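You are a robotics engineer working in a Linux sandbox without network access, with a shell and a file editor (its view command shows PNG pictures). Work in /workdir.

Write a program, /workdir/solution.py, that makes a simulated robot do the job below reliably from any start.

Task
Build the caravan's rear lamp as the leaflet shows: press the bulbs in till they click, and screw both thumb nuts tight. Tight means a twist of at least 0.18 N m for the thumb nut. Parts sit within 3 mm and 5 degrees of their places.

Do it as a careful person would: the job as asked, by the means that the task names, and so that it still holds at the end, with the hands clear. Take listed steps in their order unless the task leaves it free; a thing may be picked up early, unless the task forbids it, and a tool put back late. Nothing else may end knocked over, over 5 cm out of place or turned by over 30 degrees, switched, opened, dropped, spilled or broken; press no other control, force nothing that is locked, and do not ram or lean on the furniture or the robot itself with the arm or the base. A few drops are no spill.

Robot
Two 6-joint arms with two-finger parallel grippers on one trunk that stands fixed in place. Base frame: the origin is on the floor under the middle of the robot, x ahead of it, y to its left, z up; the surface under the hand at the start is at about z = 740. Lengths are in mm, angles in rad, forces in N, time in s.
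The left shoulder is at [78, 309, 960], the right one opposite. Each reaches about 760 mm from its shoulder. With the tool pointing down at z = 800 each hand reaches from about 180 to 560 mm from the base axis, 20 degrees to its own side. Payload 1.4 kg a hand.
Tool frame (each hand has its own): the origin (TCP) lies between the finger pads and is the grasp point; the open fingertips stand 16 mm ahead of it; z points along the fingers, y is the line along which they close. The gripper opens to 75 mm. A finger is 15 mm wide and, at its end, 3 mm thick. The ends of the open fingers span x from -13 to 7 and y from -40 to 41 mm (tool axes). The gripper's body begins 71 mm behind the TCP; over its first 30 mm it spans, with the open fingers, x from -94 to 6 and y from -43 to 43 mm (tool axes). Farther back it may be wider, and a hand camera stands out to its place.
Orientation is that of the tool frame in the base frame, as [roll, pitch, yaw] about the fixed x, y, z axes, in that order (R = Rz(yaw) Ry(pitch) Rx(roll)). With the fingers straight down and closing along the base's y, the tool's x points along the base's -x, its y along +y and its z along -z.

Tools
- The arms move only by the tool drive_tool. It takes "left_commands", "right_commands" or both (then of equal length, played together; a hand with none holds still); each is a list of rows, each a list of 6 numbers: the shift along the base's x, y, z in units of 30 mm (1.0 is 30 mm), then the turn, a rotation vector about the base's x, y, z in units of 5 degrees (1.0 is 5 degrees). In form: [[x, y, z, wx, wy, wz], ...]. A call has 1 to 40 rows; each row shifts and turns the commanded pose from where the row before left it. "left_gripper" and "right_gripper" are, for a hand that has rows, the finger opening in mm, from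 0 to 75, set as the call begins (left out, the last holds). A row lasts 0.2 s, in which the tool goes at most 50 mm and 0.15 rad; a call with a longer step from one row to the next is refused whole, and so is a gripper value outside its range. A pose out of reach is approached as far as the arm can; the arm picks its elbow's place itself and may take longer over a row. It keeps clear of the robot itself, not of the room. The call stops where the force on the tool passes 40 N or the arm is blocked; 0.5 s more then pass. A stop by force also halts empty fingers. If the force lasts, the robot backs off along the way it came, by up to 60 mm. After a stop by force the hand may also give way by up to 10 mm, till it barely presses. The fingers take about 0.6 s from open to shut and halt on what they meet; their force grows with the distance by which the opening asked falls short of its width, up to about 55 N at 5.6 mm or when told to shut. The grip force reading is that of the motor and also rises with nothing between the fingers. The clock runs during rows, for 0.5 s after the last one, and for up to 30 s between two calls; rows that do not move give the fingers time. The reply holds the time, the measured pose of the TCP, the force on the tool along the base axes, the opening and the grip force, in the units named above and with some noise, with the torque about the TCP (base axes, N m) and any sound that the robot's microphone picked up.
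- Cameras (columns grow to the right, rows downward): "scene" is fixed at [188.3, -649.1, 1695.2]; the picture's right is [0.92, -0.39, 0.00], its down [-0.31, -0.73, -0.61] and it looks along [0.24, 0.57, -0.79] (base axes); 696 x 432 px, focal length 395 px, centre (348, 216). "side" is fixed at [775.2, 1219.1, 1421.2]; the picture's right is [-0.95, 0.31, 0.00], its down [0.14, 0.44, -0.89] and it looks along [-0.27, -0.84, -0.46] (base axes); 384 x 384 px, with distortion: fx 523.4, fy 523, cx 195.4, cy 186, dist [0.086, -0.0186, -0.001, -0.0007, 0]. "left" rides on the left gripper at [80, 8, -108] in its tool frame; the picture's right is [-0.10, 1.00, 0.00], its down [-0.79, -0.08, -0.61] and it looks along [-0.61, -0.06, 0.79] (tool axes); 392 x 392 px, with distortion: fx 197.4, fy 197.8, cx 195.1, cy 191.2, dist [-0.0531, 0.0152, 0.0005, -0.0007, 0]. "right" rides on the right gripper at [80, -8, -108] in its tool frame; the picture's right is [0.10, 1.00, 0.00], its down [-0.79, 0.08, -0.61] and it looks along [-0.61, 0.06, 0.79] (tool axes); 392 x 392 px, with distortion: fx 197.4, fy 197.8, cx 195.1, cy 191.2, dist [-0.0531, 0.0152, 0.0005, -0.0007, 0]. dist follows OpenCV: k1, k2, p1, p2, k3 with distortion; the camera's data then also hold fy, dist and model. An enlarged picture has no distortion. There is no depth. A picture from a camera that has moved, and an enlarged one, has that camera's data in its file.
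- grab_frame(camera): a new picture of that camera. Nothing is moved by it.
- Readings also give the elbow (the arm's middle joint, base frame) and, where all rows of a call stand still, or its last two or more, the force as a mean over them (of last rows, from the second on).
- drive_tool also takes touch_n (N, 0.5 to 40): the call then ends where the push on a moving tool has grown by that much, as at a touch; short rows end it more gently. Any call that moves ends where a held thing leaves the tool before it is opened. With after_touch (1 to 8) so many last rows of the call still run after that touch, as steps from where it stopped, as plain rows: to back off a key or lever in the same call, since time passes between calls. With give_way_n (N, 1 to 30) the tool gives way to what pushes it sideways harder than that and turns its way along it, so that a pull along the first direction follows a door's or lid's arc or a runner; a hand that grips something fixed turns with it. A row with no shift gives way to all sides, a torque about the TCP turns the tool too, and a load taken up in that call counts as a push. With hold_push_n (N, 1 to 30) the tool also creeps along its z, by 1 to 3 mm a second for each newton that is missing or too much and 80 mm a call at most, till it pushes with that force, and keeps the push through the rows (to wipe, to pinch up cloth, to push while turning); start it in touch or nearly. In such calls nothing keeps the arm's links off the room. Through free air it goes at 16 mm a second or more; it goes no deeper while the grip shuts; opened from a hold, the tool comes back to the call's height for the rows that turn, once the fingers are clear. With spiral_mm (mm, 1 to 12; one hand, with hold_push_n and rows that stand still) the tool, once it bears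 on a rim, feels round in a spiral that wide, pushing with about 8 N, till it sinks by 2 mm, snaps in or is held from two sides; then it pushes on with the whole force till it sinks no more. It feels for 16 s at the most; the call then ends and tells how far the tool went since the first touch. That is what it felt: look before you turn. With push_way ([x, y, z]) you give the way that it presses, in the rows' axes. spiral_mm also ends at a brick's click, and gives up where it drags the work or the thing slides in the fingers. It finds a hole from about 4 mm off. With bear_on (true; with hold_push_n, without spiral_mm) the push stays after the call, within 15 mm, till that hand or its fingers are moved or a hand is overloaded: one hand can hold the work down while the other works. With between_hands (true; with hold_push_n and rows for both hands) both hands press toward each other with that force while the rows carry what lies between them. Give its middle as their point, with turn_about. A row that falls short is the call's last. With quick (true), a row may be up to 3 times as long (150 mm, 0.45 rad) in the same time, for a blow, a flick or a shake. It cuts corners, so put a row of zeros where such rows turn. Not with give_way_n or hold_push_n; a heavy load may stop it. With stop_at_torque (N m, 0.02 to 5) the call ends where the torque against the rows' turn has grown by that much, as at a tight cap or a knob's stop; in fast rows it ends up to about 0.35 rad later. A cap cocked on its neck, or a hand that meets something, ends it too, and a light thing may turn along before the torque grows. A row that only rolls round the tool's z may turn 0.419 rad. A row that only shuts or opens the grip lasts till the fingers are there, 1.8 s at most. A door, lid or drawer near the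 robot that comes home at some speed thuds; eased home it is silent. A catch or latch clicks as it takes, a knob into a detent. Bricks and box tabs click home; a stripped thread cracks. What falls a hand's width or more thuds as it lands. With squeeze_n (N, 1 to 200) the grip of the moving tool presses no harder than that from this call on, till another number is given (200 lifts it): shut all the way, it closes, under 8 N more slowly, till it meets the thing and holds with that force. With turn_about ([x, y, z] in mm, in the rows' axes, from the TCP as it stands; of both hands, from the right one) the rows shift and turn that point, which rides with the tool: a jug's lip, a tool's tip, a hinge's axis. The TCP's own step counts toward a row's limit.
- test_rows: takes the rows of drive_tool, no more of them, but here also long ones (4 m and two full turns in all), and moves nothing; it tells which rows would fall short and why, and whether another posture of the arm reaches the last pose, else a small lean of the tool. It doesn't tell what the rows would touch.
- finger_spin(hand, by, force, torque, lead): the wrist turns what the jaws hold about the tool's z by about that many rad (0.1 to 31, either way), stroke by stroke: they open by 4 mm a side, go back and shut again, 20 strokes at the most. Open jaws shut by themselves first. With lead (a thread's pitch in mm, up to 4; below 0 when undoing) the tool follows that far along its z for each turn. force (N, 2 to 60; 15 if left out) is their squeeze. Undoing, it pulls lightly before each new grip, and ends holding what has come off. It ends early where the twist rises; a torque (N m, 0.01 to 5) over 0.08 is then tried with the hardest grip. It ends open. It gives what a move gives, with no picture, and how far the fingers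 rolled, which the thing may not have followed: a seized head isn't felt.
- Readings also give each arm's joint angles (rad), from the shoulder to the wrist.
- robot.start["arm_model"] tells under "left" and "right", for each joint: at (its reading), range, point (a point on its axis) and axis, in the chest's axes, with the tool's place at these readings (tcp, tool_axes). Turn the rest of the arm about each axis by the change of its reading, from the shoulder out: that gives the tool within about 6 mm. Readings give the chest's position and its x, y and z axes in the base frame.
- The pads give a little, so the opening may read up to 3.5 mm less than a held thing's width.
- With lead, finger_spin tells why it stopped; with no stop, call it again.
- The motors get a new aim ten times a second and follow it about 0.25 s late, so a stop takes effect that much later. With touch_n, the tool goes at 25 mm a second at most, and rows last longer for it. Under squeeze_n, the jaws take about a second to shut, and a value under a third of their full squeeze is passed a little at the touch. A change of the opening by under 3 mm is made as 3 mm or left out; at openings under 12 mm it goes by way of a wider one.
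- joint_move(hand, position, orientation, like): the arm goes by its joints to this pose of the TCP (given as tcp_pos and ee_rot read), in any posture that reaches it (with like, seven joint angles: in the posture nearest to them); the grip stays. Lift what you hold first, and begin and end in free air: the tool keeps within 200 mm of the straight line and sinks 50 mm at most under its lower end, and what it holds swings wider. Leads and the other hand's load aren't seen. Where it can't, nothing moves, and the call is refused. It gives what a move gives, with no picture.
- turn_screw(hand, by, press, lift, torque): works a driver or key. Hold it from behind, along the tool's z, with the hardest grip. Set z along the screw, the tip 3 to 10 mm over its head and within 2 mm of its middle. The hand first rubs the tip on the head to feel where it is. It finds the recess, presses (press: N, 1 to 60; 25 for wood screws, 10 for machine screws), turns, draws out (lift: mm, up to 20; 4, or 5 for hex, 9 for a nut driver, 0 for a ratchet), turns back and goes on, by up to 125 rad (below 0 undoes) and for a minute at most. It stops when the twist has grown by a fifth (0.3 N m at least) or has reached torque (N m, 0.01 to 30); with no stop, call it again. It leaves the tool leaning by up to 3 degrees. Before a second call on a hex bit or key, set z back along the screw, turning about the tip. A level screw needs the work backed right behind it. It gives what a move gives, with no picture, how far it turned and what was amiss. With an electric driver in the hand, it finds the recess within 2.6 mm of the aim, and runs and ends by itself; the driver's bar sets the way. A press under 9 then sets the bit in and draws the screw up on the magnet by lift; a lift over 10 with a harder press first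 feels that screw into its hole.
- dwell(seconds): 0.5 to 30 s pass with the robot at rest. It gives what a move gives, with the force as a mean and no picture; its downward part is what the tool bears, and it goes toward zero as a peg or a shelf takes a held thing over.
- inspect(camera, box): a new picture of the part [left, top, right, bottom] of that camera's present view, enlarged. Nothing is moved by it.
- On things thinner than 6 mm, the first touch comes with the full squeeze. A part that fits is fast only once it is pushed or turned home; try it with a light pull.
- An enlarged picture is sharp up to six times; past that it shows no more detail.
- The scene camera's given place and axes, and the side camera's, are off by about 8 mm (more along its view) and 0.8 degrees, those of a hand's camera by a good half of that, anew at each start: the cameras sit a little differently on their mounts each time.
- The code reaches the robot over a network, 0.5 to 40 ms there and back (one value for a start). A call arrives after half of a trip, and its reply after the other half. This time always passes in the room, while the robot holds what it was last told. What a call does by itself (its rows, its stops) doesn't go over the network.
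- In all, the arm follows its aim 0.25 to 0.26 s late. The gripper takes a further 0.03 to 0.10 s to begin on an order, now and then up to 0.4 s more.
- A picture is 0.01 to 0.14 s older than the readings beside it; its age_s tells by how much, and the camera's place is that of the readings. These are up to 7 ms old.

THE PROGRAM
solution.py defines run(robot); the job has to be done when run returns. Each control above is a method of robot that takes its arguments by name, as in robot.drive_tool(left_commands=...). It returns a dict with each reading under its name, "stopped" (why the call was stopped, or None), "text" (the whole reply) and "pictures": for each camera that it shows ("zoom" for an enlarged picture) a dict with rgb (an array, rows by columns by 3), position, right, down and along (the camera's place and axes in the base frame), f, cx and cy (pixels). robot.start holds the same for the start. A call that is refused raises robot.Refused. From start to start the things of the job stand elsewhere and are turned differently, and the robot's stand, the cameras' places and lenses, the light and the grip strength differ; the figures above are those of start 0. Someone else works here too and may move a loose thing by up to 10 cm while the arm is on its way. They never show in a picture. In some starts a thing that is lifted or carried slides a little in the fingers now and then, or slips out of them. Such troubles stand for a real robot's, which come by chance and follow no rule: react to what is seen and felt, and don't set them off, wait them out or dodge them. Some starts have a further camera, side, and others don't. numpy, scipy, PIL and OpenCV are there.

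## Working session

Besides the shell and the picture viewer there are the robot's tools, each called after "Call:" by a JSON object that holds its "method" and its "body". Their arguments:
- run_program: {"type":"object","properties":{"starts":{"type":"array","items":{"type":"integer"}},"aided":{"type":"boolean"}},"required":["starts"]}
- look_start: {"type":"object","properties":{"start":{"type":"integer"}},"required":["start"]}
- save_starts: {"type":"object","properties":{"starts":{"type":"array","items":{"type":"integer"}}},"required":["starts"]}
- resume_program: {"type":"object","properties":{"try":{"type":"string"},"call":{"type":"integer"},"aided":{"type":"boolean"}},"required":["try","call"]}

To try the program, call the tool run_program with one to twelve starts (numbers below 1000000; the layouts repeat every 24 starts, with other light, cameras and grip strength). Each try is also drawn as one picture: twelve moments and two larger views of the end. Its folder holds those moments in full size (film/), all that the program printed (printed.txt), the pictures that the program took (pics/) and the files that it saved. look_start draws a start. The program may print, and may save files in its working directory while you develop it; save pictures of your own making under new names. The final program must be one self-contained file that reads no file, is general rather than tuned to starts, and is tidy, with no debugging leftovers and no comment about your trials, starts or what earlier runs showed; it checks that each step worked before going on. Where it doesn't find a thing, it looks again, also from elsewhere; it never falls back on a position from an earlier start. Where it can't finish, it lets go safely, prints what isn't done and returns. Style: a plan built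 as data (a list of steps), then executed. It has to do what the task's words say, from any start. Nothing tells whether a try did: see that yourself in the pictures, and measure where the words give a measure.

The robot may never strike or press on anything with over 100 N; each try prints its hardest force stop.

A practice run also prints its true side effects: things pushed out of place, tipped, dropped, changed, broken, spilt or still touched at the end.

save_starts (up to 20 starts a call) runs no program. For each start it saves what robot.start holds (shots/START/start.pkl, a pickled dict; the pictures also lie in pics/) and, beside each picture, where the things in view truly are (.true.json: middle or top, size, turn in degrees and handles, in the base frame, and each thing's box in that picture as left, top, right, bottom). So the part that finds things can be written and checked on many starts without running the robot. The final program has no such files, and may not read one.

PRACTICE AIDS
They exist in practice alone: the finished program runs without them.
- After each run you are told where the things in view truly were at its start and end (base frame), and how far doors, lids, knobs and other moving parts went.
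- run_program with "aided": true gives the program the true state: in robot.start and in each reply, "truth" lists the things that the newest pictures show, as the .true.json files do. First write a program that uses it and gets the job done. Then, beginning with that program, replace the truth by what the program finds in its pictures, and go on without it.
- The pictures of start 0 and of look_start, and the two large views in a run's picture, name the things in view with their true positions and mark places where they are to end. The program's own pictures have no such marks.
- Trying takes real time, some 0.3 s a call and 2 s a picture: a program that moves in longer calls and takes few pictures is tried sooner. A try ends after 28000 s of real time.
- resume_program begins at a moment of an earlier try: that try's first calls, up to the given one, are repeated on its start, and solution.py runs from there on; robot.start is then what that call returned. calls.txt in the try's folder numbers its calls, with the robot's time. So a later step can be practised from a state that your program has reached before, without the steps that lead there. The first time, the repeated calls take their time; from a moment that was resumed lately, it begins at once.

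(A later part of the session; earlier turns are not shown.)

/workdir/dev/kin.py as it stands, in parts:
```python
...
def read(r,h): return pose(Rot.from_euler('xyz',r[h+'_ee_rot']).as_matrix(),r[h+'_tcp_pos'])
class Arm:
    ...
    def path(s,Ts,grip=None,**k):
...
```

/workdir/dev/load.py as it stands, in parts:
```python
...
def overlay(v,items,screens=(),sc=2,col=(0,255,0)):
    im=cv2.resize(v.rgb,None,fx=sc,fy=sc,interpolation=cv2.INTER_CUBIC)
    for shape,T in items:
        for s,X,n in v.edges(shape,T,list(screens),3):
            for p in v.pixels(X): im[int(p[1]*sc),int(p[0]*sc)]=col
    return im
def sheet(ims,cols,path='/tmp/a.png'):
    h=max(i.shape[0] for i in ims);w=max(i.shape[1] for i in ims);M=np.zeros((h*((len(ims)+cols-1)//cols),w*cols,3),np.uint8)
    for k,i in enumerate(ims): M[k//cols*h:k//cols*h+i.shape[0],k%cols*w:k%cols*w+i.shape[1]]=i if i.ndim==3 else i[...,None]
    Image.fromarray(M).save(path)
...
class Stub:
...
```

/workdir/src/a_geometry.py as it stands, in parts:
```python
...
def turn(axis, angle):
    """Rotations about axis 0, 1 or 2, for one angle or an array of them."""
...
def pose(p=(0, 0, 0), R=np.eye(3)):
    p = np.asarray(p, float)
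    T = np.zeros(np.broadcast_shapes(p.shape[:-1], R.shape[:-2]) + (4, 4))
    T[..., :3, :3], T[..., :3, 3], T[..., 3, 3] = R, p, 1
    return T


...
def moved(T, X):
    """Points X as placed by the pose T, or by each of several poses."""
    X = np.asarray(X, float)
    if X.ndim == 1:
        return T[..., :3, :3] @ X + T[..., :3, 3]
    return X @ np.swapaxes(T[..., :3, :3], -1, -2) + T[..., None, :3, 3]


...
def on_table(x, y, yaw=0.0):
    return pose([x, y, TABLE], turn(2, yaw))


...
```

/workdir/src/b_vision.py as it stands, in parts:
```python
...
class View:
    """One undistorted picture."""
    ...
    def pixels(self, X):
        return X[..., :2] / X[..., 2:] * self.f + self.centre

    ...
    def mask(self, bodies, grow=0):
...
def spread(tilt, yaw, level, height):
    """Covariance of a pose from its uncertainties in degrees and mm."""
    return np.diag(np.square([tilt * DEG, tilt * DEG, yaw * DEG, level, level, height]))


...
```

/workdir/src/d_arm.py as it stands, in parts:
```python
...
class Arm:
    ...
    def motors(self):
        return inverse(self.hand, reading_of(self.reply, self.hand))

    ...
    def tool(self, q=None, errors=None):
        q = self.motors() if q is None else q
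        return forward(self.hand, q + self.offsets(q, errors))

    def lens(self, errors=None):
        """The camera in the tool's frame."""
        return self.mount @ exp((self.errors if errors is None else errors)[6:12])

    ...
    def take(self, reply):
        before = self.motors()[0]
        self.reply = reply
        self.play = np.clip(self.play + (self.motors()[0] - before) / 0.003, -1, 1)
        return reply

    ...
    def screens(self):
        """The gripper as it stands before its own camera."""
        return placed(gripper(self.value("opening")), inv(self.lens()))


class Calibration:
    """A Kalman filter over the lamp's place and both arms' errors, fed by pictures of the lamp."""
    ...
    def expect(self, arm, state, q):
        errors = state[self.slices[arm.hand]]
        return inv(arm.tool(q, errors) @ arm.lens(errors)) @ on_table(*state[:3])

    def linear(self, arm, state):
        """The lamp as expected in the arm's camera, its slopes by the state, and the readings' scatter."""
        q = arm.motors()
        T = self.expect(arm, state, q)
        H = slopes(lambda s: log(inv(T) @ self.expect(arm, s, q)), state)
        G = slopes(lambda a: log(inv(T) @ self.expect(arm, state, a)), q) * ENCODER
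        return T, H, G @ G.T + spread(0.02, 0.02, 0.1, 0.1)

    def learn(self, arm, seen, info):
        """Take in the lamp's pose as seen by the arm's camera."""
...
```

```bash
cd /workdir && cat src/a_geometry.py src/b_vision.py
```

```text
import itertools
from dataclasses import dataclass

import cv2
import numpy as np
from numpy.linalg import inv, norm
from scipy.spatial import ConvexHull

# ---------------------------------------------------------------- geometry

TABLE = 740.0
DEG = np.pi / 180
UP = np.array([0.0, 0.0, 1.0])


class Trouble(Exception):
    """A step did not work; the message says what was seen or felt."""


def turn(axis, angle):
    """Rotations about axis 0, 1 or 2, for one angle or an array of them."""
    c, s = np.cos(angle), np.sin(angle)
    i, j = (axis + 1) % 3, (axis + 2) % 3
    R = np.zeros(np.shape(angle) + (3, 3))
    R[..., axis, axis] = 1
    R[..., i, i], R[..., j, j], R[..., j, i], R[..., i, j] = c, c, s, -s
    return R


def pose(p=(0, 0, 0), R=np.eye(3)):
    p = np.asarray(p, float)
    T = np.zeros(np.broadcast_shapes(p.shape[:-1], R.shape[:-2]) + (4, 4))
    T[..., :3, :3], T[..., :3, 3], T[..., 3, 3] = R, p, 1
    return T


def exp(x):
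    """The pose of a six-vector: rotation vector, then shift."""
    return pose(x[3:], cv2.Rodrigues(np.array(x[:3], float))[0])


def log(T):
    R = T[:3, :3]
    v = np.array([R[2, 1] - R[1, 2], R[0, 2] - R[2, 0], R[1, 0] - R[0, 1]]) / 2
    angle = np.arctan2(norm(v), (np.trace(R) - 1) / 2)
    return np.r_[v / np.sinc(angle / np.pi), T[:3, 3]]


def moved(T, X):
    """Points X as placed by the pose T, or by each of several poses."""
    X = np.asarray(X, float)
    if X.ndim == 1:
        return T[..., :3, :3] @ X + T[..., :3, 3]
    return X @ np.swapaxes(T[..., :3, :3], -1, -2) + T[..., None, :3, 3]


def raised(T, dz):
    return pose([0, 0, dz]) @ T


def on_table(x, y, yaw=0.0):
    return pose([x, y, TABLE], turn(2, yaw))


def yaw_of(T):
    return np.arctan2(T[1, 0], T[0, 0])


def leaning(heading, lean):
    """Fingers down and closing level, tipped toward the heading by lean; the camera trails."""
    return turn(2, heading) @ turn(1, np.pi - np.asarray(lean))


def between(A, B, share):
    """The pose that share of the way from A to B, on a straight line."""
    return A @ exp(log(inv(A) @ B) * share)


def slopes(f, x, step=1e-4):
    y = f(x)
    return np.array([(f(x + step * e) - y) / step for e in np.eye(len(x))]).T


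# Joints are counted alike for both arms: waist, shoulder, elbow, pitch, side, roll.
SIDE = {"right": 1, "left": -1}
HUB, UPPER, FORE, WRIST, CRANK = 20.0, 264.0, 252.25, 74.0, 0.2402
TCP = np.array([44.0, 0.0, 166.3])
LOW = np.array([-2.4, -1.2, 0.40, -1.50, -1.45, -2.02])
HIGH = np.array([2.4, 1.95, 2.95, 1.50, 1.45, 2.02])


def waist(hand):
    return np.array([60.0, -300.0 * SIDE[hand], 960.0])


def forward(hand, q):
    q = np.moveaxis(np.asarray(q), -1, 0)
    angles = q[1], q[1] + q[2] - CRANK, q[1] + q[2] + q[3]
    r = HUB + sum(n * np.sin(a) for n, a in zip((UPPER, FORE, WRIST), angles))
    z = sum(n * np.cos(a) for n, a in zip((UPPER, FORE, WRIST), angles))
    R = turn(2, q[0]) @ turn(1, angles[2]) @ turn(0, q[4]) @ turn(2, q[5])
    return pose(waist(hand) + np.stack([r * np.cos(q[0]), r * np.sin(q[0]), z], -1) + R @ TCP, R)


def inverse(hand, T):
    """Joint angles for tool poses; out of reach, the elbow comes out beyond straight."""
    W = T[..., :3, 3] - T[..., :3, :3] @ TCP - waist(hand)
    swing = np.arctan2(W[..., 1], W[..., 0])
    M = turn(2, -swing) @ T[..., :3, :3]
    pitch = np.arctan2(M[..., 0, 2], M[..., 2, 2]) % (2 * np.pi)
    r = np.hypot(W[..., 0], W[..., 1]) - HUB - WRIST * np.sin(pitch)
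    z = W[..., 2] - WRIST * np.cos(pitch)
    bend = np.arccos(np.clip((r * r + z * z - UPPER ** 2 - FORE ** 2) / (2 * UPPER * FORE), -1, 1))
    shoulder = np.arctan2(r, z) - np.arctan2(FORE * np.sin(bend), UPPER + FORE * np.cos(bend))
    return np.stack([swing, shoulder, bend + CRANK, pitch - shoulder - bend - CRANK,
                     -np.arcsin(M[..., 1, 2]), np.arctan2(M[..., 1, 0], M[..., 1, 1])], -1)


def jacobian(hand, q):
    """Turn (base axes) and shift of the TCP for each joint's motion."""
    T = forward(hand, q)
    J = slopes(lambda a: log(inv(T) @ forward(hand, a)), q)
    return np.vstack([T[:3, :3] @ J[:3], T[:3, :3] @ J[3:]])


# ---------------------------------------------------------------- shapes in pictures


class Solid:
    """A convex body, or a flat patch. Its cue names the measure that is higher inside its outline."""

    def __init__(self, points, cue=None, rounding=0.0, weight=1.0, opaque=True):
        self.points, self.cue = np.array(points, float), cue
        self.rounding, self.weight, self.faces = rounding, weight, None
        if opaque and np.linalg.matrix_rank(self.points - self.points[0], 1e-6) == 3:
            self.faces = np.unique(ConvexHull(self.points).equations.round(5), axis=0) - [0, 0, 0, rounding]

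    def hides(self, T, X):
        """Which of the points X lie behind this body, posed by T; all in a camera's frame."""
        normals = self.faces[:, :3] @ T[:3, :3].T
        closing = X @ normals.T
        with np.errstate(all="ignore"):
            t = (normals @ T[:3, 3] - self.faces[:, 3]) / closing
        enters, leaves = np.where(closing < 0, t, 0).max(1), np.where(closing > 0, t, 9).min(1)
        return (enters < leaves) & (enters < 1 - 1.5 / norm(X, axis=1))


def block(dx, dy, z, at=(0, 0), rounding=0.0, **more):
    z = (z[0] + rounding, z[-1] - rounding)
    return Solid([[at[0] + i * (dx / 2 - rounding), at[1] + j * (dy / 2 - rounding), h]
                  for i in (-1, 1) for j in (-1, 1) for h in z], rounding=rounding, **more)


def rings(profile, at=(0, 0), **more):
    """A turned body from its (diameter, height) pairs."""
    a = np.arange(40) * np.pi / 20
    return Solid([[at[0] + d / 2 * np.cos(t), at[1] + d / 2 * np.sin(t), z] for d, z in profile for t in a], **more)


def drum(d, z, at=(0, 0), **more):
    return rings([(d, h) for h in z], at, **more)


def placed(shape, T):
    return [(solid, T) for solid in shape]


class View:
    """One undistorted picture."""

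    def __init__(self, picture):
        self.rgb = np.asarray(picture["rgb"])
        self.f, self.centre = picture["f"], np.array([picture["cx"], picture["cy"]])
        self.size = np.array(self.rgb.shape[1::-1])
        self.cues = {}

    def pixels(self, X):
        return X[..., :2] / X[..., 2:] * self.f + self.centre

    def cue(self, name):
        if name not in self.cues:
            r, g, b = cv2.split(cv2.GaussianBlur(self.rgb.astype(np.float32), (0, 0), 0.7))
            self.cues[name] = CUES[name](r, g, b)
        return self.cues[name]

    def corners(self, solid, T):
        """The body's corners in the camera's frame, cut off just before the lens."""
        C = moved(T, solid.points)
        near = C[:, 2] < 15
        if not near.any():
            return C
        a, b = C[near][:, None], C[~near][None]
        return np.vstack([C[~near], (a + (b - a) * (15 - a[..., 2:]) / (b - a)[..., 2:]).reshape(-1, 3)])

    def outline(self, solid, T, step):
        """Points on the body's outline (camera frame) and their outward normals in the picture."""
        C = self.corners(solid, T)
        if len(C) == 0:
            return np.zeros((0, 3)), np.zeros((0, 2))
        P = self.pixels(C)
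        a = cv2.convexHull(P.astype(np.float32), returnPoints=False)[:, 0]
        b = np.roll(a, -1)
        length = norm(P[b] - P[a], axis=1)
        run = np.r_[0, np.cumsum(length)]
        t = np.arange(step / 2, run[-1], step)
        k = np.searchsorted(run, t) - 1
        u, a, b = (t - run[k]) / length[k], a[k], b[k]
        u = u * C[a, 2] / ((1 - u) * C[b, 2] + u * C[a, 2])
        X = C[a] + (C[b] - C[a]) * u[:, None]
        n = (P[b] - P[a])[:, ::-1] * [1, -1] / length[k, None]
        N = np.c_[n, -(n * X[:, :2]).sum(1) / X[:, 2]]
        X = X + solid.rounding * N / norm(N, axis=1)[:, None]
        p = self.pixels(X)
        inside = ((p > 3) & (p < self.size - 3)).all(1)
        return X[inside], n[inside]

    def edges(self, shape, T, screens, step=5):
        """The unhidden outline of each of the shape's bodies that has a cue."""
        bodies = [(b, B) for b, B in placed(shape, T) + screens if b.faces is not None]
        bounds = [self.bounds(b, B) for b, B in bodies]
        for solid in shape:
            if solid.cue:
                X, n = self.outline(solid, T, step)
                p, shown = self.pixels(X), np.ones(len(X), bool)
                for (body, B), (low, high) in zip(bodies, bounds):
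                    near = shown & ((p > low) & (p < high)).all(1)
                    if body is not solid and near.any():
                        shown[near] = ~body.hides(B, X[near])
                if shown.any():
                    yield solid, X[shown], n[shown]

    def bounds(self, solid, T):
        C = self.corners(solid, T)
        if len(C) == 0:
            return np.inf, -np.inf
        p, pad = self.pixels(C), 2 * solid.rounding * self.f / C[:, 2].min()
        return p.min(0) - pad, p.max(0) + pad

    def mask(self, bodies, grow=0):
        mask = np.zeros(self.rgb.shape[:2], np.uint8)
        for solid, T in bodies:
            C = self.corners(solid, T)
            if len(C):
                hull = cv2.convexHull((self.pixels(C) * 4 - 2).astype(np.int32))
                cv2.fillConvexPoly(mask, hull, 1, shift=2)
                rim = int(2 * (grow + solid.rounding * self.f / C[:, 2].mean()))
                if rim:
                    cv2.polylines(mask, [hull], True, 1, rim, shift=2)
        return mask > 0

    def feel(self, cue, p, n, reach):
        """How far along n from the pixels p the cue drops most sharply, and by how much."""
        s = np.arange(-reach - 1, reach + 1.01, 0.5)
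        side = np.array([-1.5, 0, 1.5])[:, None, None] * n[:, ::-1] * [-1, 1]
        q = ((p + side)[:, :, None] + n[:, None] * s[:, None] - 0.5).astype(np.float32).reshape(-1, len(s), 2)
        profile = cv2.remap(self.cue(cue), q, None, cv2.INTER_LINEAR, borderMode=cv2.BORDER_REPLICATE)
        profile = profile.reshape(3, len(p), len(s), -1).mean(0)
        drop = profile[:, :-2] - profile[:, 2:]
        drop = drop[..., 0] if drop.shape[2] == 1 else norm(drop, axis=2)
        peak = (drop[:, 1:-1] >= drop[:, :-2]) & (drop[:, 1:-1] > drop[:, 2:])
        merit = peak * np.sqrt(np.maximum(drop[:, 1:-1], 0)) * np.exp(-0.5 * (s[2:-2] / reach) ** 2)
        i, j = np.arange(len(p)), merit.argmax(1) + 1
        a, b, c = drop[i, j - 1], drop[i, j], drop[i, j + 1]
        return s[j + 1] + 0.25 * (a - c) / np.minimum(a - 2 * b + c, -1e-6), b * (merit.max(1) > 0)


CUES = {
    "dark": lambda r, g, b: -(r + g + b) / 3,
    "light": lambda r, g, b: (r + g + b) / 3,
    "slate": lambda r, g, b: b - r - g / 2,
    "brass": lambda r, g, b: r - b,
    "any": lambda r, g, b: cv2.merge([(r + g + b) / 4, r - g, g - b]),
}


@dataclass
class Fit:
    T: np.ndarray        # the thing in the camera's frame
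    info: np.ndarray     # what the edges tell about its six-vector
    share: float         # share of the outline that lies on an edge
    count: int           # outline points looked at


def spread(tilt, yaw, level, height):
    """Covariance of a pose from its uncertainties in degrees and mm."""
    return np.diag(np.square([tilt * DEG, tilt * DEG, yaw * DEG, level, level, height]))


def fit(views, shape, guess, doubt, screens=(), reach=8, start=None):
    """Shift a shape, posed in the camera's frame, till its outline lies on the pictures' edges."""
    T, prior = guess if start is None else start, inv(doubt)
    finest = max(view.f for view in views)
    for span in [s for s in (24, 24, 16, 16, 12, 12, 8, 8, 5, 5, 3, 3, 2, 2) if s <= reach]:
        rows = [np.zeros((0, 9))]
        for view in views:
            width = max(2, round(span * view.f / finest))
            for solid, X, n in view.edges(shape, T, list(screens), 5 if span <= 3 else 8):
                miss, contrast = view.feel(solid.cue, view.pixels(X), n, width)
                N = view.f * np.c_[n, -(n * X[:, :2]).sum(1) / X[:, 2]] / X[:, 2:] @ T[:3, :3]
                rows.append(np.c_[np.cross(moved(inv(T), X), N), N, miss, np.clip((contrast - 1) / 3, 0, 1),
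                                  np.full(len(X), solid.weight)])
        rows = np.vstack(rows)
        J, miss, sharp, weight = rows[:, :6], rows[:, 6], rows[:, 7], rows[:, 8]
        x, drift = np.zeros(6), log(inv(guess) @ T)
        for scale in (0.7, 0.5, 0.35, 0.25, 0.25):
            w = sharp * weight / (1 + ((miss - J @ x) / (span * scale)) ** 2) ** 2
            info = (J.T * w) @ J
            x = np.linalg.solve(info + prior, (J.T * w) @ miss - prior @ drift)
        T = T @ exp(x)
    share = (weight * sharp * (abs(miss - J @ x) < 0.8)).sum() / max(weight.sum(), 1e-9)
    return Fit(T, info, share, len(miss))
```

```bash
cd /workdir && cat src/c_shapes.py src/d_arm.py dev/load.py solution.py
```

```text
# ---------------------------------------------------------------- the kit and the gripper

SOCKETS = (93.0, 31.0, -31.0, -93.0)     # along the lamp, from its left end
STUDS = (160.0, -160.0)
PAD_TOP, SOCKET_TOP, STUD_TOP = 22.8, 38.0, 49.3

LAMP = [block(95.5, 363.5, (-0.8, 18.7), rounding=3.5, cue="slate", weight=0.4)]
for y in SOCKETS:
    LAMP += [block(49.6, 49.6, (20, PAD_TOP), (0, y), cue="dark"),
             drum(20, (24.6, SOCKET_TOP), (0, y), cue="brass", weight=0.7)]
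for y in STUDS:
    LAMP += [drum(24.1, (20, 22.1), (0, y), cue="dark"), drum(6, (35.3, STUD_TOP), (0, y), cue="light", weight=0.5)]
    LAMP += [block(16, 21.5, (0, 1.9), (x, y * 15 / 16), cue="dark", weight=0.4) for x in (-53.7, 53.7)]

GRIPPER_BODY = Solid(list(itertools.product((-94, 9), (-70, 70), (-60, -110))))


def gripper(opening):
    """Bodies that cover the gripper in its own camera's view, in the tool's frame."""
    tip = [(x, y, 17.5) for x in (-13, 5) for y in (-1, 4)]
    shank = [(x, y, -22) for x in (-25, 8) for y in (-1, 10)]
    root = [(x, y, z) for x, z in ((9, -42), (9, -70), (-90, -70)) for y in (-1, 31)]
    return [GRIPPER_BODY] + [Solid([(x, s * (opening / 2 + y), z) for x, y, z in piece])
                             for s in (-1, 1) for piece in (tip + shank, shank + root)]


# ---------------------------------------------------------------- the arms

STICK = np.array([5, 15, -15, 12, 8, 8]) * 1e-3     # lag at which a joint breaks free (rad)
ENCODER = np.array([0.7, 0.6, 0.6, 1.2, 1.2, 0.8]) * 1e-3


def camera_of(picture):
    u, _, vt = np.linalg.svd(np.array([picture["right"], picture["down"], picture["along"]], float).T)
    return pose(picture["position"], u @ vt)


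def reading_of(reply, hand):
    roll, pitch, yaw = reply[hand + "_ee_rot"]
    return pose(reply[hand + "_tcp_pos"], turn(2, yaw) @ turn(1, pitch) @ turn(0, roll))


def weight_torque(q):
    """Roughly what the arm's own weight puts on shoulder, elbow and pitch (N m)."""
    q = np.moveaxis(np.asarray(q), -1, 0)
    pitch = 1.7 * np.sin(q[1] + q[2] + q[3])
    elbow = pitch + 5.1 * np.sin(q[1] + q[2] - CRANK)
    return np.stack([elbow + 8.5 * np.sin(q[1]), elbow, pitch], -1)


class Arm:
    """One arm. Poses are true ones; its errors (zeros, camera mount, sag, play) come from Calibration."""

    DOUBT = np.r_[np.array([0.7, 0.7, 1, 2.5, 2.5, 5]) * DEG, [0.4 * DEG] * 3, [3.0] * 3,
                  np.array([0.04, 0.1, 0.2, 0.2]) * DEG]

    def __init__(self, robot, hand, errors):
        self.robot, self.hand, self.errors = robot, hand, errors
        self.reply = robot.start
        self.command = reading_of(self.reply, hand)
        self.mount = inv(self.command) @ camera_of(robot.start["pictures"][hand])
        self.play = 0.0

    def value(self, name):
        return self.reply[f"{self.hand}_{name}"]

    def motors(self):
        return inverse(self.hand, reading_of(self.reply, self.hand))

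    def offsets(self, q, errors=None):
        e = self.errors if errors is None else errors
        sag = weight_torque(q) * e[12:15]
        return e[:6] + np.concatenate([np.full_like(sag[..., :1], -e[15] * self.play), sag, 0 * sag[..., :2]], -1)

    def tool(self, q=None, errors=None):
        q = self.motors() if q is None else q
        return forward(self.hand, q + self.offsets(q, errors))

    def lens(self, errors=None):
        """The camera in the tool's frame."""
        return self.mount @ exp((self.errors if errors is None else errors)[6:12])

    def joints(self, T):
        """Motor angles that bring the tool to T."""
        q = inverse(self.hand, T)
        return q - self.offsets(q)

    def slack(self, T):
        """How far the joints stay from their ends at T (rad); below zero it is out of reach."""
        q = self.joints(T)
        return np.minimum(q - LOW, HIGH - q).min(-1)

    def take(self, reply):
        before = self.motors()[0]
        self.reply = reply
        self.play = np.clip(self.play + (self.motors()[0] - before) / 0.003, -1, 1)
        return reply

    def play_rows(self, poses, grip=None, **options):
        """Lead the commanded pose through these poses, one a row. Returns why it stopped, or None."""
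        for first in range(0, len(poses), 40):
            rows = []
            for T in poses[first:first + 40]:
                twist = log(pose(R=T[:3, :3] @ self.command[:3, :3].T))[:3]
                rows.append([*((T[:3, 3] - self.command[:3, 3]) / 30).tolist(), *(twist / (5 * DEG)).tolist()])
                self.command = T
            call = {self.hand + "_commands": rows, **options}
            if grip is not None:
                call[self.hand + "_gripper"] = float(np.clip(grip, 0, 75))
            if self.take(self.robot.drive_tool(**call))["stopped"]:
                self.command = reading_of(self.reply, self.hand)
                return self.reply["stopped"]
        return None

    def sweep(self, waypoints, step=40.0, **options):
        """Go through these motor angles, evenly in the joints."""
        path, a = [], inverse(self.hand, self.command)
        for b in waypoints:
            fine = forward(self.hand, np.linspace(a, b, 21))
            pace = max(np.max(abs(log(inv(A) @ B)) / ([0.085] * 3 + [step * 0.7] * 3)) for A, B in zip(fine, fine[1:]))
            path += list(np.linspace(a, b, int(20 * pace) + 2)[1:])
            a = b
        return self.play_rows(list(forward(self.hand, np.array(path))), **options)

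    def shake(self, q):
        """Swing the command about q ever less, so that sticking joints come to rest near it."""
        swing = np.array([1.5 * (1 - i / 8) * (-1) ** i for i in range(9)])
        return self.play_rows(list(forward(self.hand, q + swing[:, None] * STICK)))

    def grip(self, opening, **options):
        return self.play_rows([self.command] * 2, opening, **options)

    def picture(self, box):
        reply = self.robot.inspect(camera=self.hand, box=[int(v) for v in box])
        return View(reply["pictures"]["zoom"])

    def screens(self):
        """The gripper as it stands before its own camera."""
        return placed(gripper(self.value("opening")), inv(self.lens()))


class Calibration:
    """A Kalman filter over the lamp's place and both arms' errors, fed by pictures of the lamp."""

    def __init__(self, robot):
        n = len(Arm.DOUBT)
        self.state = np.zeros(3 + 2 * n)
        self.cover = np.diag(np.r_[100, 100, 0.3, Arm.DOUBT, Arm.DOUBT] ** 2)
        self.slices = {hand: slice(3 + i * n, 3 + (i + 1) * n) for i, hand in enumerate(SIDE)}
        self.arms = {hand: Arm(robot, hand, self.state[part]) for hand, part in self.slices.items()}

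    def lamp(self):
        return on_table(*self.state[:3])

    def expect(self, arm, state, q):
        errors = state[self.slices[arm.hand]]
        return inv(arm.tool(q, errors) @ arm.lens(errors)) @ on_table(*state[:3])

    def linear(self, arm, state):
        """The lamp as expected in the arm's camera, its slopes by the state, and the readings' scatter."""
        q = arm.motors()
        T = self.expect(arm, state, q)
        H = slopes(lambda s: log(inv(T) @ self.expect(arm, s, q)), state)
        G = slopes(lambda a: log(inv(T) @ self.expect(arm, state, a)), q) * ENCODER
        return T, H, G @ G.T + spread(0.02, 0.02, 0.1, 0.1)

    def learn(self, arm, seen, info):
        """Take in the lamp's pose as seen by the arm's camera."""
        state = self.state.copy()
        for _ in range(3):
            T, H, scatter = self.linear(arm, state)
            gain = self.cover @ H.T @ inv(H @ self.cover @ H.T + scatter + inv(info + 1e-6 * np.eye(6)))
            state = self.state + gain @ (log(inv(T) @ seen) + H @ (state - self.state))
        self.state[:] = state
        self.cover = self.cover - gain @ H @ self.cover


import glob,pickle,json,sys,time
for _f in sorted(glob.glob('/workdir/src/[a-y]_*.py')): exec(compile(open(_f).read(),_f,'exec'))
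from PIL import Image
np.set_printoptions(precision=2,suppress=True,linewidth=170)
def overlay(v,items,screens=(),sc=2,col=(0,255,0)):
    im=cv2.resize(v.rgb,None,fx=sc,fy=sc,interpolation=cv2.INTER_CUBIC)
    for shape,T in items:
        for s,X,n in v.edges(shape,T,list(screens),3):
            for p in v.pixels(X): im[int(p[1]*sc),int(p[0]*sc)]=col
    return im
def sheet(ims,cols,path='/tmp/a.png'):
    h=max(i.shape[0] for i in ims);w=max(i.shape[1] for i in ims);M=np.zeros((h*((len(ims)+cols-1)//cols),w*cols,3),np.uint8)
    for k,i in enumerate(ims): M[k//cols*h:k//cols*h+i.shape[0],k%cols*w:k%cols*w+i.shape[1]]=i if i.ndim==3 else i[...,None]
    Image.fromarray(M).save(path)
def truth(s): return json.load(open(f'/workdir/shots/{s%24}/pics/000_scene.true.json'))['things']
class Stub:
    def __init__(s,n): s.start=pickle.load(open(f'/workdir/shots/{n}/start.pkl','rb'))
import sys; sys.path.insert(0,'/workdir/dev')
from kin import *
def run(robot):
    log=[]
    A={h:Arm(robot,h,log) for h in('right','left')}
    def look(h,az,t):
        s=1 if h=='right' else -1
        return fk(h,[s*np.radians(az),.25,np.pi-np.radians(t)-1.45-.25,1.45,0,0])
    for h in A: A[h].gojoint(look(h,-35,8))
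    for h,a in A.items():
        for az,t in((-35,8),(-30,24),(5,24),(5,4),(45,4),(40,24)):
            a.gojoint(look(h,az,t),tail=2)
            a.snap([0,0,392,392]);a.snap([0,0,216,216]);a.snap([176,0,392,216])
        a.gojoint(look(h,0,4))
        for g in(75,40,10):
            a.go(a.cmd,grip=g,tail=3);w=g*.7+22;a.snap([int(196-w),int(185-w),int(196+w),int(185+w)])
        a.gojoint(look(h,-35,8),grip=75)
    sc=robot.start['pictures']['scene']
    for l in log:
        for t in l.get('truth') or []:
            if 'leaflet' in t['name']: p=t['centre']
    try:
        d=np.array(p)-sc['position'];u=sc['cx']+sc['f']*(d@sc['right'])/(d@sc['along']);v=sc['cy']+sc['f']*(d@sc['down'])/(d@sc['along']);w=90
        a.snap([int(max(0,u-w)),int(max(0,v-w)),int(min(696,u+w)),int(min(432,v+w))],'scene')
    except Exception as e: print(e)
    pickle.dump(log,open('log.pkl','wb'))
```

```bash
cd /workdir && cat dev/kin.py && python -c "
import json
for t in json.load(open('shots/0/pics/000_scene.true.json'))['things']: print(t)
" | cut -c1-220; cat runs/007_start0/calls.txt | head -5; ls runs/007_start0
```

```text
import numpy as np, pickle
from scipy.spatial.transform import Rotation as Rot
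def rotv(v): return Rot.from_rotvec(np.array(v,float)).as_matrix()
def vec(R): return Rot.from_matrix(R).as_rotvec()
def Rx(a): return rotv([a,0,0])
def Ry(a): return rotv([0,a,0])
def Rz(a): return rotv([0,0,a])
def pose(R,p):
    T=np.eye(4);T[:3,:3]=R;T[:3,3]=p;return T
inv=np.linalg.inv
L1,L2,L3,L4,OFF=20.,264.,252.25,74.,0.2402
TOOL=np.array([44.,0,166.3])
def canon(hand,q):
    s=1 if hand=='right' else -1
    return np.array([s*q[0],q[1],q[3],q[4],s*(q[5]-np.pi/2),s*q[6]])
def fk(hand,q):
    b=np.array([60,-300 if hand=='right' else 300,960.])
    a2=q[1];a3=a2+q[2]-OFF;a4=a2+q[2]+q[3]
    r=L1+L2*np.sin(a2)+L3*np.sin(a3)+L4*np.sin(a4); z=L2*np.cos(a2)+L3*np.cos(a3)+L4*np.cos(a4)
    R=Rz(q[0])@Ry(a4)@Rx(q[4])@Rz(q[5])
    return pose(R,b+Rz(q[0])@[r,0,z]+R@TOOL)
def ik(hand,T):
    b=np.array([60,-300 if hand=='right' else 300,960.])
    W=T[:3,3]-T[:3,:3]@TOOL-b
    az=np.arctan2(W[1],W[0]); M=Rz(-az)@T[:3,:3]
    a4=np.arctan2(M[0,2],M[2,2])%(2*np.pi); w5=-np.arcsin(M[1,2]); w6=np.arctan2(M[1,0],M[1,1])
    r=np.hypot(W[0],W[1])-L1-L4*np.sin(a4); z=W[2]-L4*np.cos(a4)
    c=(r*r+z*z-L2**2-L3**2)/(2*L2*L3)
    if abs(c)>1: return None
    bend=np.arccos(c); a2=np.arctan2(r,z)-np.arctan2(L3*np.sin(bend),L2+L3*np.cos(bend))
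    q3=bend+OFF
    return np.array([az,a2,q3,a4-a2-q3,w5,w6])
def ok(q): return q is not None and abs(q[3])<1.5 and abs(q[4])<1.5 and abs(q[5])<2.02 and q[2]>0.5
DOWN=Ry(np.pi)
def tool(p,yaw=0,tilt=0,roll=0):
    """tilt forward about the heading yaw, then roll about tool z (deg)"""
    return pose(Rz(np.radians(yaw))@Ry(np.pi-np.radians(tilt))@Rz(np.radians(roll)),p)
def read(r,h): return pose(Rot.from_euler('xyz',r[h+'_ee_rot']).as_matrix(),r[h+'_tcp_pos'])
class Arm:
    def __init__(s,robot,h,log):
        s.robot,s.h,s.log=robot,h,log; s.r=robot.start; s.cmd=read(s.r,h)
    @property
    def T(s): return read(s.r,s.h)
    @property
    def q(s): return canon(s.h,s.r[s.h+'_joint angles'])
    def path(s,Ts,grip=None,**k):
        rows=[];c=s.cmd
        for T in Ts:
            rows.append([*((T[:3,3]-c[:3,3])/30),*(vec(T[:3,:3]@c[:3,:3].T)/np.radians(5))]);c=T
        for i in range(0,len(rows),40):
            a={s.h+'_commands':[[float(x) for x in r] for r in rows[i:i+40]]}
            if grip is not None:a[s.h+'_gripper']=grip
            s.r=s.robot.drive_tool(**a,**k)
            if s.r['stopped']: print('STOP',s.r['stopped']); c=s.T; break
        s.cmd=c
        s.log.append(dict(h=s.h,cmd=c,r=s.r))
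        return s.r
    def go(s,T,step=30,rstep=0.12,tail=0,**k):
        d=T[:3,3]-s.cmd[:3,3];w=vec(T[:3,:3]@s.cmd[:3,:3].T)
        n=max(1,int(np.ceil(max(np.linalg.norm(d)/step,np.linalg.norm(w)/rstep))))
        return s.path([pose(rotv(w*i/n)@s.cmd[:3,:3],s.cmd[:3,3]+d*i/n) for i in range(1,n+1)]+[T]*tail,**k)
    def gojoint(s,T,tail=0,**k):
        q0,q1=ik(s.h,s.cmd),ik(s.h,T)
        n=max(1,int(np.ceil(np.abs(q1-q0).max()/0.06)))
        return s.path([fk(s.h,q0+(q1-q0)*i/n) for i in range(1,n+1)]+[T]*tail,**k)
    def snap(s,box=None,cam=None):
        cam=cam or s.h
        r=s.robot.inspect(camera=cam,box=box) if box else s.robot.grab_frame(camera=cam)
        p=r['pictures']['zoom' if box else cam]
        s.log.append(dict(h=s.h,cam=cam,pic=p,r=s.r,cmd=s.cmd,truth=r.get('truth')))
        return p
{'name': 'lamp reflector', 'centre': [647.0, 442.0, 751.0], 'size': [46.0, 46.0, 22.0], 'yaw': -9.0, 'tilt': 0, 'foot_top_z': [740.0, 762.0], 'box': [340, 121, 353, 133]}
{'name': 'orange lens', 'centre': [373.0, -143.0, 769.0], 'size': [56.0, 64.0, 58.0], 'yaw': -35.0, 'tilt': 0, 'foot_top_z': [740.0, 798.0], 'box': [324, 262, 349, 295]}
{'name': 'lamp reflector', 'centre': [538.0, 494.0, 751.0], 'size': [46.0, 46.0, 22.0], 'yaw': -49.0, 'tilt': 0, 'foot_top_z': [740.0, 762.0], 'box': [308, 120, 321, 133]}
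{'name': 'red lens', 'centre': [347.0, 253.0, 769.0], 'size': [56.0, 64.0, 58.0], 'yaw': 174.0, 'tilt': 0, 'foot_top_z': [740.0, 798.0], 'box': [272, 167, 295, 196]}
{'name': 'lamp reflector', 'centre': [433.0, -240.0, 751.0], 'size': [46.0, 46.0, 22.0], 'yaw': 173.0, 'tilt': 0, 'foot_top_z': [740.0, 762.0], 'box': [364, 294, 382, 312]}
{'name': 'white lens', 'centre': [459.0, 268.0, 769.0], 'size': [56.0, 64.0, 58.0], 'yaw': 157.0, 'tilt': 0, 'foot_top_z': [740.0, 798.0], 'box': [305, 156, 324, 181]}
{'name': 'lamp reflector', 'centre': [569.0, -275.0, 751.0], 'size': [46.0, 46.0, 22.0], 'yaw': -87.0, 'tilt': 0, 'foot_top_z': [740.0, 762.0], 'box': [416, 287, 435, 306]}
{'name': 'red lens', 'centre': [660.0, -311.0, 769.0], 'size': [56.0, 64.0, 58.0], 'yaw': -58.0, 'tilt': 0, 'foot_top_z': [740.0, 798.0], 'box': [448, 274, 481, 312]}
{'name': 'lens frame', 'centre': [669.0, -37.0, 746.0], 'size': [356.0, 72.0, 12.0], 'yaw': -94.0, 'tilt': 0, 'foot_top_z': [740.0, 752.0], 'box': [386, 177, 448, 270]}
{'name': 'light bulb', 'centre': [655.0, -399.0, 751.0], 'size': [25.0, 25.0, 46.0], 'yaw': -30.0, 'tilt': 81, 'foot_top_z': [735.0, 767.0], 'box': [471, 319, 491, 332]}
{'name': 'light bulb', 'centre': [547.0, -526.0, 751.0], 'size': [25.0, 25.0, 46.0], 'yaw': -63.0, 'tilt': 81, 'foot_top_z': [730.0, 772.0], 'box': [467, 382, 481, 405]}
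{'name': 'light bulb', 'centre': [492.0, -278.0, 751.0], 'size': [25.0, 25.0, 46.0], 'yaw': -134.0, 'tilt': 81, 'foot_top_z': [731.0, 771.0], 'box': [391, 302, 409, 313]}
{'name': 'light bulb', 'centre': [379.0, -306.0, 751.0], 'size': [25.0, 25.0, 46.0], 'yaw': -179.0, 'tilt': 81, 'foot_top_z': [733.0, 769.0]}
{'name': 'thumb nut', 'centre': [581.0, 305.0, 748.0], 'size': [28.0, 28.0, 16.0], 'yaw': -55.0, 'tilt': 0, 'foot_top_z': [740.0, 756.0], 'box': [340, 151, 349, 159]}
{'name': 'thumb nut', 'centre': [687.0, 302.0, 748.0], 'size': [28.0, 28.0, 16.0], 'yaw': 67.0, 'tilt': 0, 'foot_top_z': [740.0, 756.0], 'box': [368, 144, 376, 152]}
{'name': 'bulb holder', 'centre': [540.0, -405.0, 748.0], 'size': [44.0, 136.0, 16.0], 'yaw': -90.0, 'tilt': 0, 'foot_top_z': [740.0, 756.0], 'box': [413, 327, 471, 360]}
1 2.8 s drive_tool
2 5.1 s drive_tool
3 6.2 s drive_tool
4 6.2 s inspect
5 6.3 s inspect
calls.txt
film
film.png
log.pkl
pics
printed.txt
solution.py
```

View /workdir/start0/pics/000_scene.png

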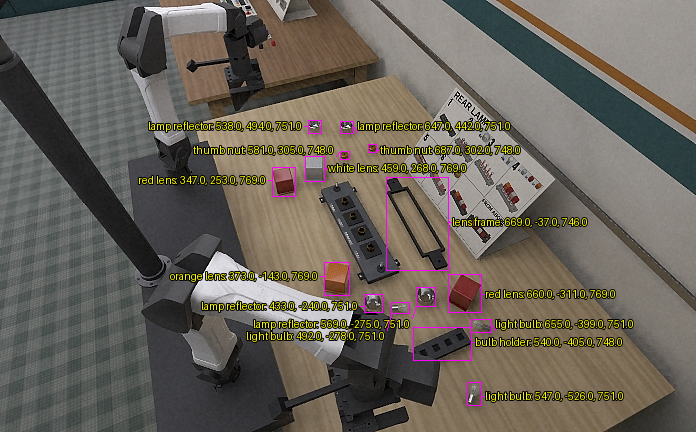

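```bash
cd /workdir && cat > /tmp/t1.py <<'E'
exec(open('/workdir/dev/load.py').read())
sys.path.insert(0,'/workdir/dev')
ims=[]
for s in (0,3,9):
    L=[l for l in pickle.load(open(f'/workdir/runs/007_start{s}/log.pkl','rb')) if 'pic' in l]
    for k in (12,15,21+12,21+15):
        ims.append(cv2.resize(np.asarray(L[k]['pic']['rgb']),(300,300),interpolation=cv2.INTER_AREA))
    print(L[15]['pic']['f'],L[15]['pic']['cx'],L[16]['pic']['f'],L[16]['pic']['cx'],L[15]['pic']['position'])
sheet(ims,4)
E
python /tmp/t1.py
```

```text
188.4 194.5 342.8 353.8 [ 251.  -148.2 1172.5]
188.4 194.5 342.8 353.8 [ 248.4 -149.1 1172.6]
188.4 194.5 342.8 353.8 [ 252.1 -150.  1171.3]
```

View /tmp/a.png

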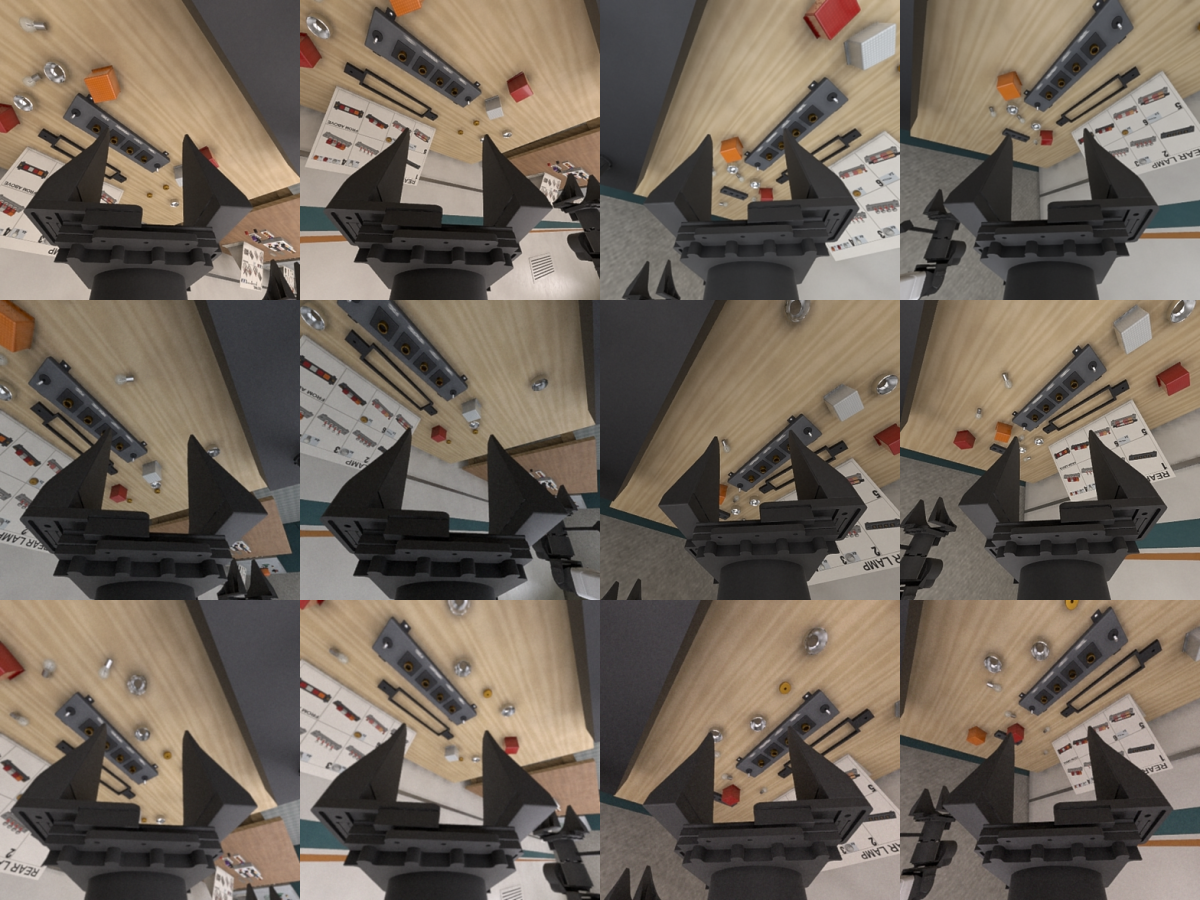

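```bash
cd /workdir && cat > /tmp/t2.py <<'E'
exec(open('/workdir/dev/load.py').read())
def ground(view, camera, screens, z, xs, ys):
    X = np.stack([*np.meshgrid(xs, ys, indexing='ij'), np.full((len(xs), len(ys)), z)], -1)
    C = moved(inv(camera), X.reshape(-1,3)).reshape(X.shape)
    p = (view.pixels(C) - 0.5).astype(np.float32); p[C[...,2]<10]=-9
    seen = cv2.remap((~view.mask(screens, 12)).astype(np.uint8), p, None, cv2.INTER_NEAREST)>0
    return cv2.remap(view.rgb.astype(np.float32), p, None, cv2.INTER_LINEAR), seen
def guess_lamp(view,camera,screens):
    xs,ys=np.arange(200,800,3.),np.arange(-450,650,3.)
    rgb,seen=ground(view,camera,screens,TABLE+20,xs,ys)
    light=rgb.mean(2); wood=np.percentile(light[seen],70)
    slate=np.where(seen,np.where((light<.75*wood)&(rgb[...,2]>.85*rgb[...,0]),1.,-1.),0).astype(np.float32)
    g=np.arange(-70,71)*3.; best=[]
    for yaw in np.arange(-24,25,2)*DEG:
        u,v=moved(pose(R=turn(2,-yaw)),np.stack([*np.meshgrid(g,g,indexing='ij'),0*g[:,None]*g],-1).reshape(-1,3)).T[:2]
        out=np.maximum(abs(u)-48,abs(v)-182).reshape(len(g),-1)
        k=np.where(out<0,1.,np.where(out<25,-1.,0)).astype(np.float32)
        s=cv2.filter2D(slate,-1,k/abs(k).sum(),borderType=cv2.BORDER_CONSTANT)
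        i,j=np.unravel_index(s.argmax(),s.shape); best.append((s.max(),xs[i],ys[j],yaw))
    return max(best)
ims=[]
for s in range(12):
    L=[l for l in pickle.load(open(f'/workdir/runs/007_start{s}/log.pkl','rb')) if 'pic' in l]
    cal=Calibration(Stub(s)); out=[]
    for h,o in(('right',0),('left',21)):
        arm=cal.arms[h]
        k=o+15; arm.reply=L[k]['r']; V=[View(L[k+i]['pic']) for i in range(3)]
        cam=arm.tool()@arm.lens(); t=time.time()
        sc,x,y,yaw=guess_lamp(V[0],cam,arm.screens())
        F=fit(V[:1],LAMP,inv(cam)@on_table(x,y,yaw),spread(3,3,20,20),arm.screens(),8)
        F=fit(V[1:],LAMP,F.T,spread(3,3,20,20),arm.screens(),5)
        out.append(f'{h} sc {sc:.2f} {x:.0f} {y:.0f} {yaw/DEG:.0f} share {F.share:.2f} n {F.count} t {time.time()-t:.1f}')
        if s in(3,5,9): ims.append(overlay(V[0],[(LAMP,F.T)],arm.screens(),1))
    print(s,*out)
sheet(ims,3)
E
python /tmp/t2.py
```

```text
0 right sc 0.77 497 9 8 share 0.93 n 481 t 0.4 left sc 0.77 488 0 6 share 0.93 n 483 t 0.5
1 right sc 0.63 515 135 -2 share 0.87 n 419 t 0.5 left sc 0.49 455 123 2 share 0.88 n 374 t 0.4
2 right sc 0.76 479 141 -2 share 0.93 n 411 t 0.4 left sc 0.50 479 156 -4 share 0.97 n 376 t 0.4
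3 right sc 0.67 479 -57 -2 share 0.94 n 459 t 0.3 left sc 0.59 545 -90 4 share 0.96 n 436 t 0.4
4 right sc 0.65 494 -45 2 share 0.96 n 479 t 0.3 left sc 0.68 476 -48 -2 share 0.94 n 460 t 0.4
5 right sc 0.62 506 177 -2 share 0.95 n 387 t 0.4 left sc 0.47 485 180 -4 share 0.96 n 331 t 0.4
6 right sc 0.77 512 90 -2 share 0.91 n 434 t 0.4 left sc 0.59 485 102 -2 share 0.96 n 447 t 0.4
7 right sc 0.65 476 -48 -6 share 0.95 n 457 t 0.8 left sc 0.66 503 -87 4 share 0.96 n 459 t 0.4
8 right sc 0.73 485 45 -2 share 0.94 n 466 t 0.6 left sc 0.69 527 48 0 share 0.91 n 475 t 0.5
9 right sc 0.61 539 63 -8 share 0.46 n 468 t 0.3 left sc 0.75 503 -21 2 share 0.94 n 484 t 0.4
10 right sc 0.56 455 -72 -4 share 0.96 n 442 t 0.4 left sc 0.59 524 -120 0 share 0.97 n 442 t 0.4
11 right sc 0.67 500 -45 -4 share 0.96 n 460 t 0.4 left sc 0.77 482 -51 -2 share 0.95 n 464 t 0.3
```

```bash
cd /workdir && cat > /tmp/t3.py <<'E'
exec(open('/workdir/dev/load.py').read())
exec(open('/tmp/t2.py').read().split("ims=[]")[0])
rng=np.random.default_rng(0)
def search(views,shape,guess,doubt,screens,tries=25,good=.85):
    best=None
    for k in range(tries):
        start=guess@exp(rng.multivariate_normal(np.zeros(6),doubt)*(k>0))
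        F=fit(views[:1],shape,guess,doubt*4,screens,8,start)
        if best is None or F.share*np.sqrt(F.count)>best.share*np.sqrt(best.count): best=F
        if F.share>good and F.count>100: break
    return best,k
cals={}
for s in range(12):
    L=[l for l in pickle.load(open(f'/workdir/runs/007_start{s}/log.pkl','rb')) if 'pic' in l]
    cal=Calibration(Stub(s)); out=[]
    for h,o in(('right',0),('left',21)):
        arm=cal.arms[h]; plays={}
        for i in range(6): arm.take(L[o+3*i]['r']); plays[i]=arm.play
        for i in (5,4,2,3,1):
            k=o+3*i; arm.reply=L[k]['r']; arm.play=plays[i]; V=[View(L[k+j]['pic']) for j in range(3)]
            cam=arm.tool()@arm.lens()
            if i==5:
                sc,x,y,yaw=guess_lamp(V[0],cam,arm.screens())
                if h=='right': cal.state[:3]=x,y,yaw
                T=inv(cam)@on_table(x,y,yaw); D=spread(1.5,2,8,12)
            else:
                T,H,S=cal.linear(arm,cal.state); D=H@cal.cover@H.T+S
            F,n=search(V,LAMP,T,D,arm.screens())
            if F.count<100 or F.share<.75: out.append(f'[{i} fail {F.share:.2f} {F.count}]'); continue
            F=fit(V[1:],LAMP,F.T,spread(3,3,20,20),arm.screens(),3)
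            e0=log(inv(cal.expect(arm,cal.state,arm.motors()))@F.T)
            cal.learn(arm,F.T,F.info)
            out.append(f'[{n} {F.share:.2f} {norm(e0[3:]):.1f}]')
    print(s,*out); 
    if s<3: print('   ',cal.state[:2],cal.state[2]/DEG,*[np.r_[a.errors[:9]/DEG,a.errors[9:12]] for a in cal.arms.values()],sep='\n    ')
E
python /tmp/t3.py
```

```text
0 [0 0.93 4.8] [0 0.94 18.5] [0 0.95 6.7] [0 0.94 2.6] [1 fail 0.00 0] [0 0.93 2.9] [0 0.91 4.4] [0 0.95 1.8] [0 0.92 0.9] [1 fail 0.00 0]
   
    [490.51   2.05]
    0.007774786222849133
    [ 0.21 -0.03 -0.01  0.43  0.61  6.96  0.12 -0.03  0.    0.55 -0.25 -0.43]
    [-0.16 -0.08 -0.32  1.14  0.32  4.7  -0.03 -0.01 -0.11  2.98  0.34 -1.11]
1 [0 0.86 17.2] [0 0.86 11.9] [24 0.87 5.0] [24 0.86 0.9] [1 fail 0.00 0] [0 0.88 35.3] [0 0.88 3.6] [0 0.91 10.0] [0 0.90 3.2] [1 fail 0.80 34]
   
    [497.08  84.31]
    -2.4081990843465078
    [-1.43  0.02 -0.83  4.56  1.67  1.16  0.06 -0.05 -0.08  1.05 -0.37 -3.09]
    [-3.2   0.09 -0.78 -2.18 -2.18  3.26 -0.12 -0.03  0.22 -3.39  1.46 -0.44]
2 [0 0.93 7.6] [0 0.96 3.9] [0 0.92 2.1] [0 0.92 1.3] [1 fail 0.00 0] [0 0.97 19.0] [0 0.93 5.9] [0 0.93 2.0] [0 0.95 0.6] [1 fail 0.91 61]
   
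    [497.32 146.67]
    -0.40433286703068594
    [ 0.2   0.39 -0.05 -1.04  0.96 -1.35  0.07 -0.02  0.01 -0.93  1.7   1.19]
    [-1.13 -0.19 -1.62  0.8  -2.19 -3.19 -0.08  0.05  0.04 -0.39  3.18 -2.22]
3 [0 0.94 3.9] [0 0.95 2.6] [0 0.95 2.5] [0 0.94 1.7] [1 fail 0.87 15] [0 0.96 53.8] [0 0.95 10.0] [0 0.96 12.3] [0 0.95 4.8] [1 fail 0.00 0]
4 [0 0.96 6.9] [0 0.95 8.2] [0 0.96 2.2] [0 0.95 1.4] [1 fail 0.88 8] [0 0.94 18.6] [0 0.95 8.7] [0 0.96 4.2] [0 0.96 1.1] [1 fail 0.00 0]
5 [0 0.94 19.4] [0 0.90 6.6] [0 0.94 4.7] [0 0.92 1.4] [1 fail 0.00 0] [0 0.96 23.4] [0 0.96 3.0] [0 0.96 5.6] [0 0.95 3.7] [1 fail 0.85 42]
6 [0 0.91 5.6] [0 0.95 2.2] [0 0.90 5.8] [3 0.88 1.9] [1 fail 0.00 0] [0 0.96 9.9] [0 0.96 4.1] [0 0.94 3.1] [0 0.93 1.1] [1 fail 0.82 36]
7 [0 0.95 13.4] [0 0.93 3.6] [0 0.95 2.7] [0 0.93 0.6] [1 fail 0.85 31] [0 0.96 27.0] [0 0.90 4.0] [0 0.96 6.5] [0 0.95 2.0] [1 fail 0.00 0]
8 [0 0.94 16.3] [0 0.95 4.1] [0 0.91 1.8] [0 0.91 1.3] [1 fail 0.00 0] [0 0.91 26.7] [0 0.92 6.5] [0 0.92 4.5] [0 0.92 3.4] [1 fail 0.80 32]
9 [4 0.90 54.6] [0 0.86 2.4] [0 0.91 8.1] [0 0.89 2.9] [1 fail 0.83 18] [0 0.94 36.1] [0 0.92 2.2] [0 0.95 2.3] [0 0.94 0.9] [1 fail 0.00 0]
10 [0 0.96 27.2] [0 0.88 2.2] [0 0.95 4.2] [0 0.94 1.7] [1 fail 0.88 16] [0 0.97 40.8] [0 0.97 9.0] [0 0.96 9.7] [0 0.98 2.9] [1 fail 0.00 0]
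11 [0 0.96 10.8] [0 0.95 3.4] [0 0.95 5.1] [0 0.94 1.6] [1 fail 0.91 32] [0 0.95 6.2] [0 0.98 5.3] [0 0.97 3.8] [0 0.97 2.2] [1 fail 0.00 0]
```

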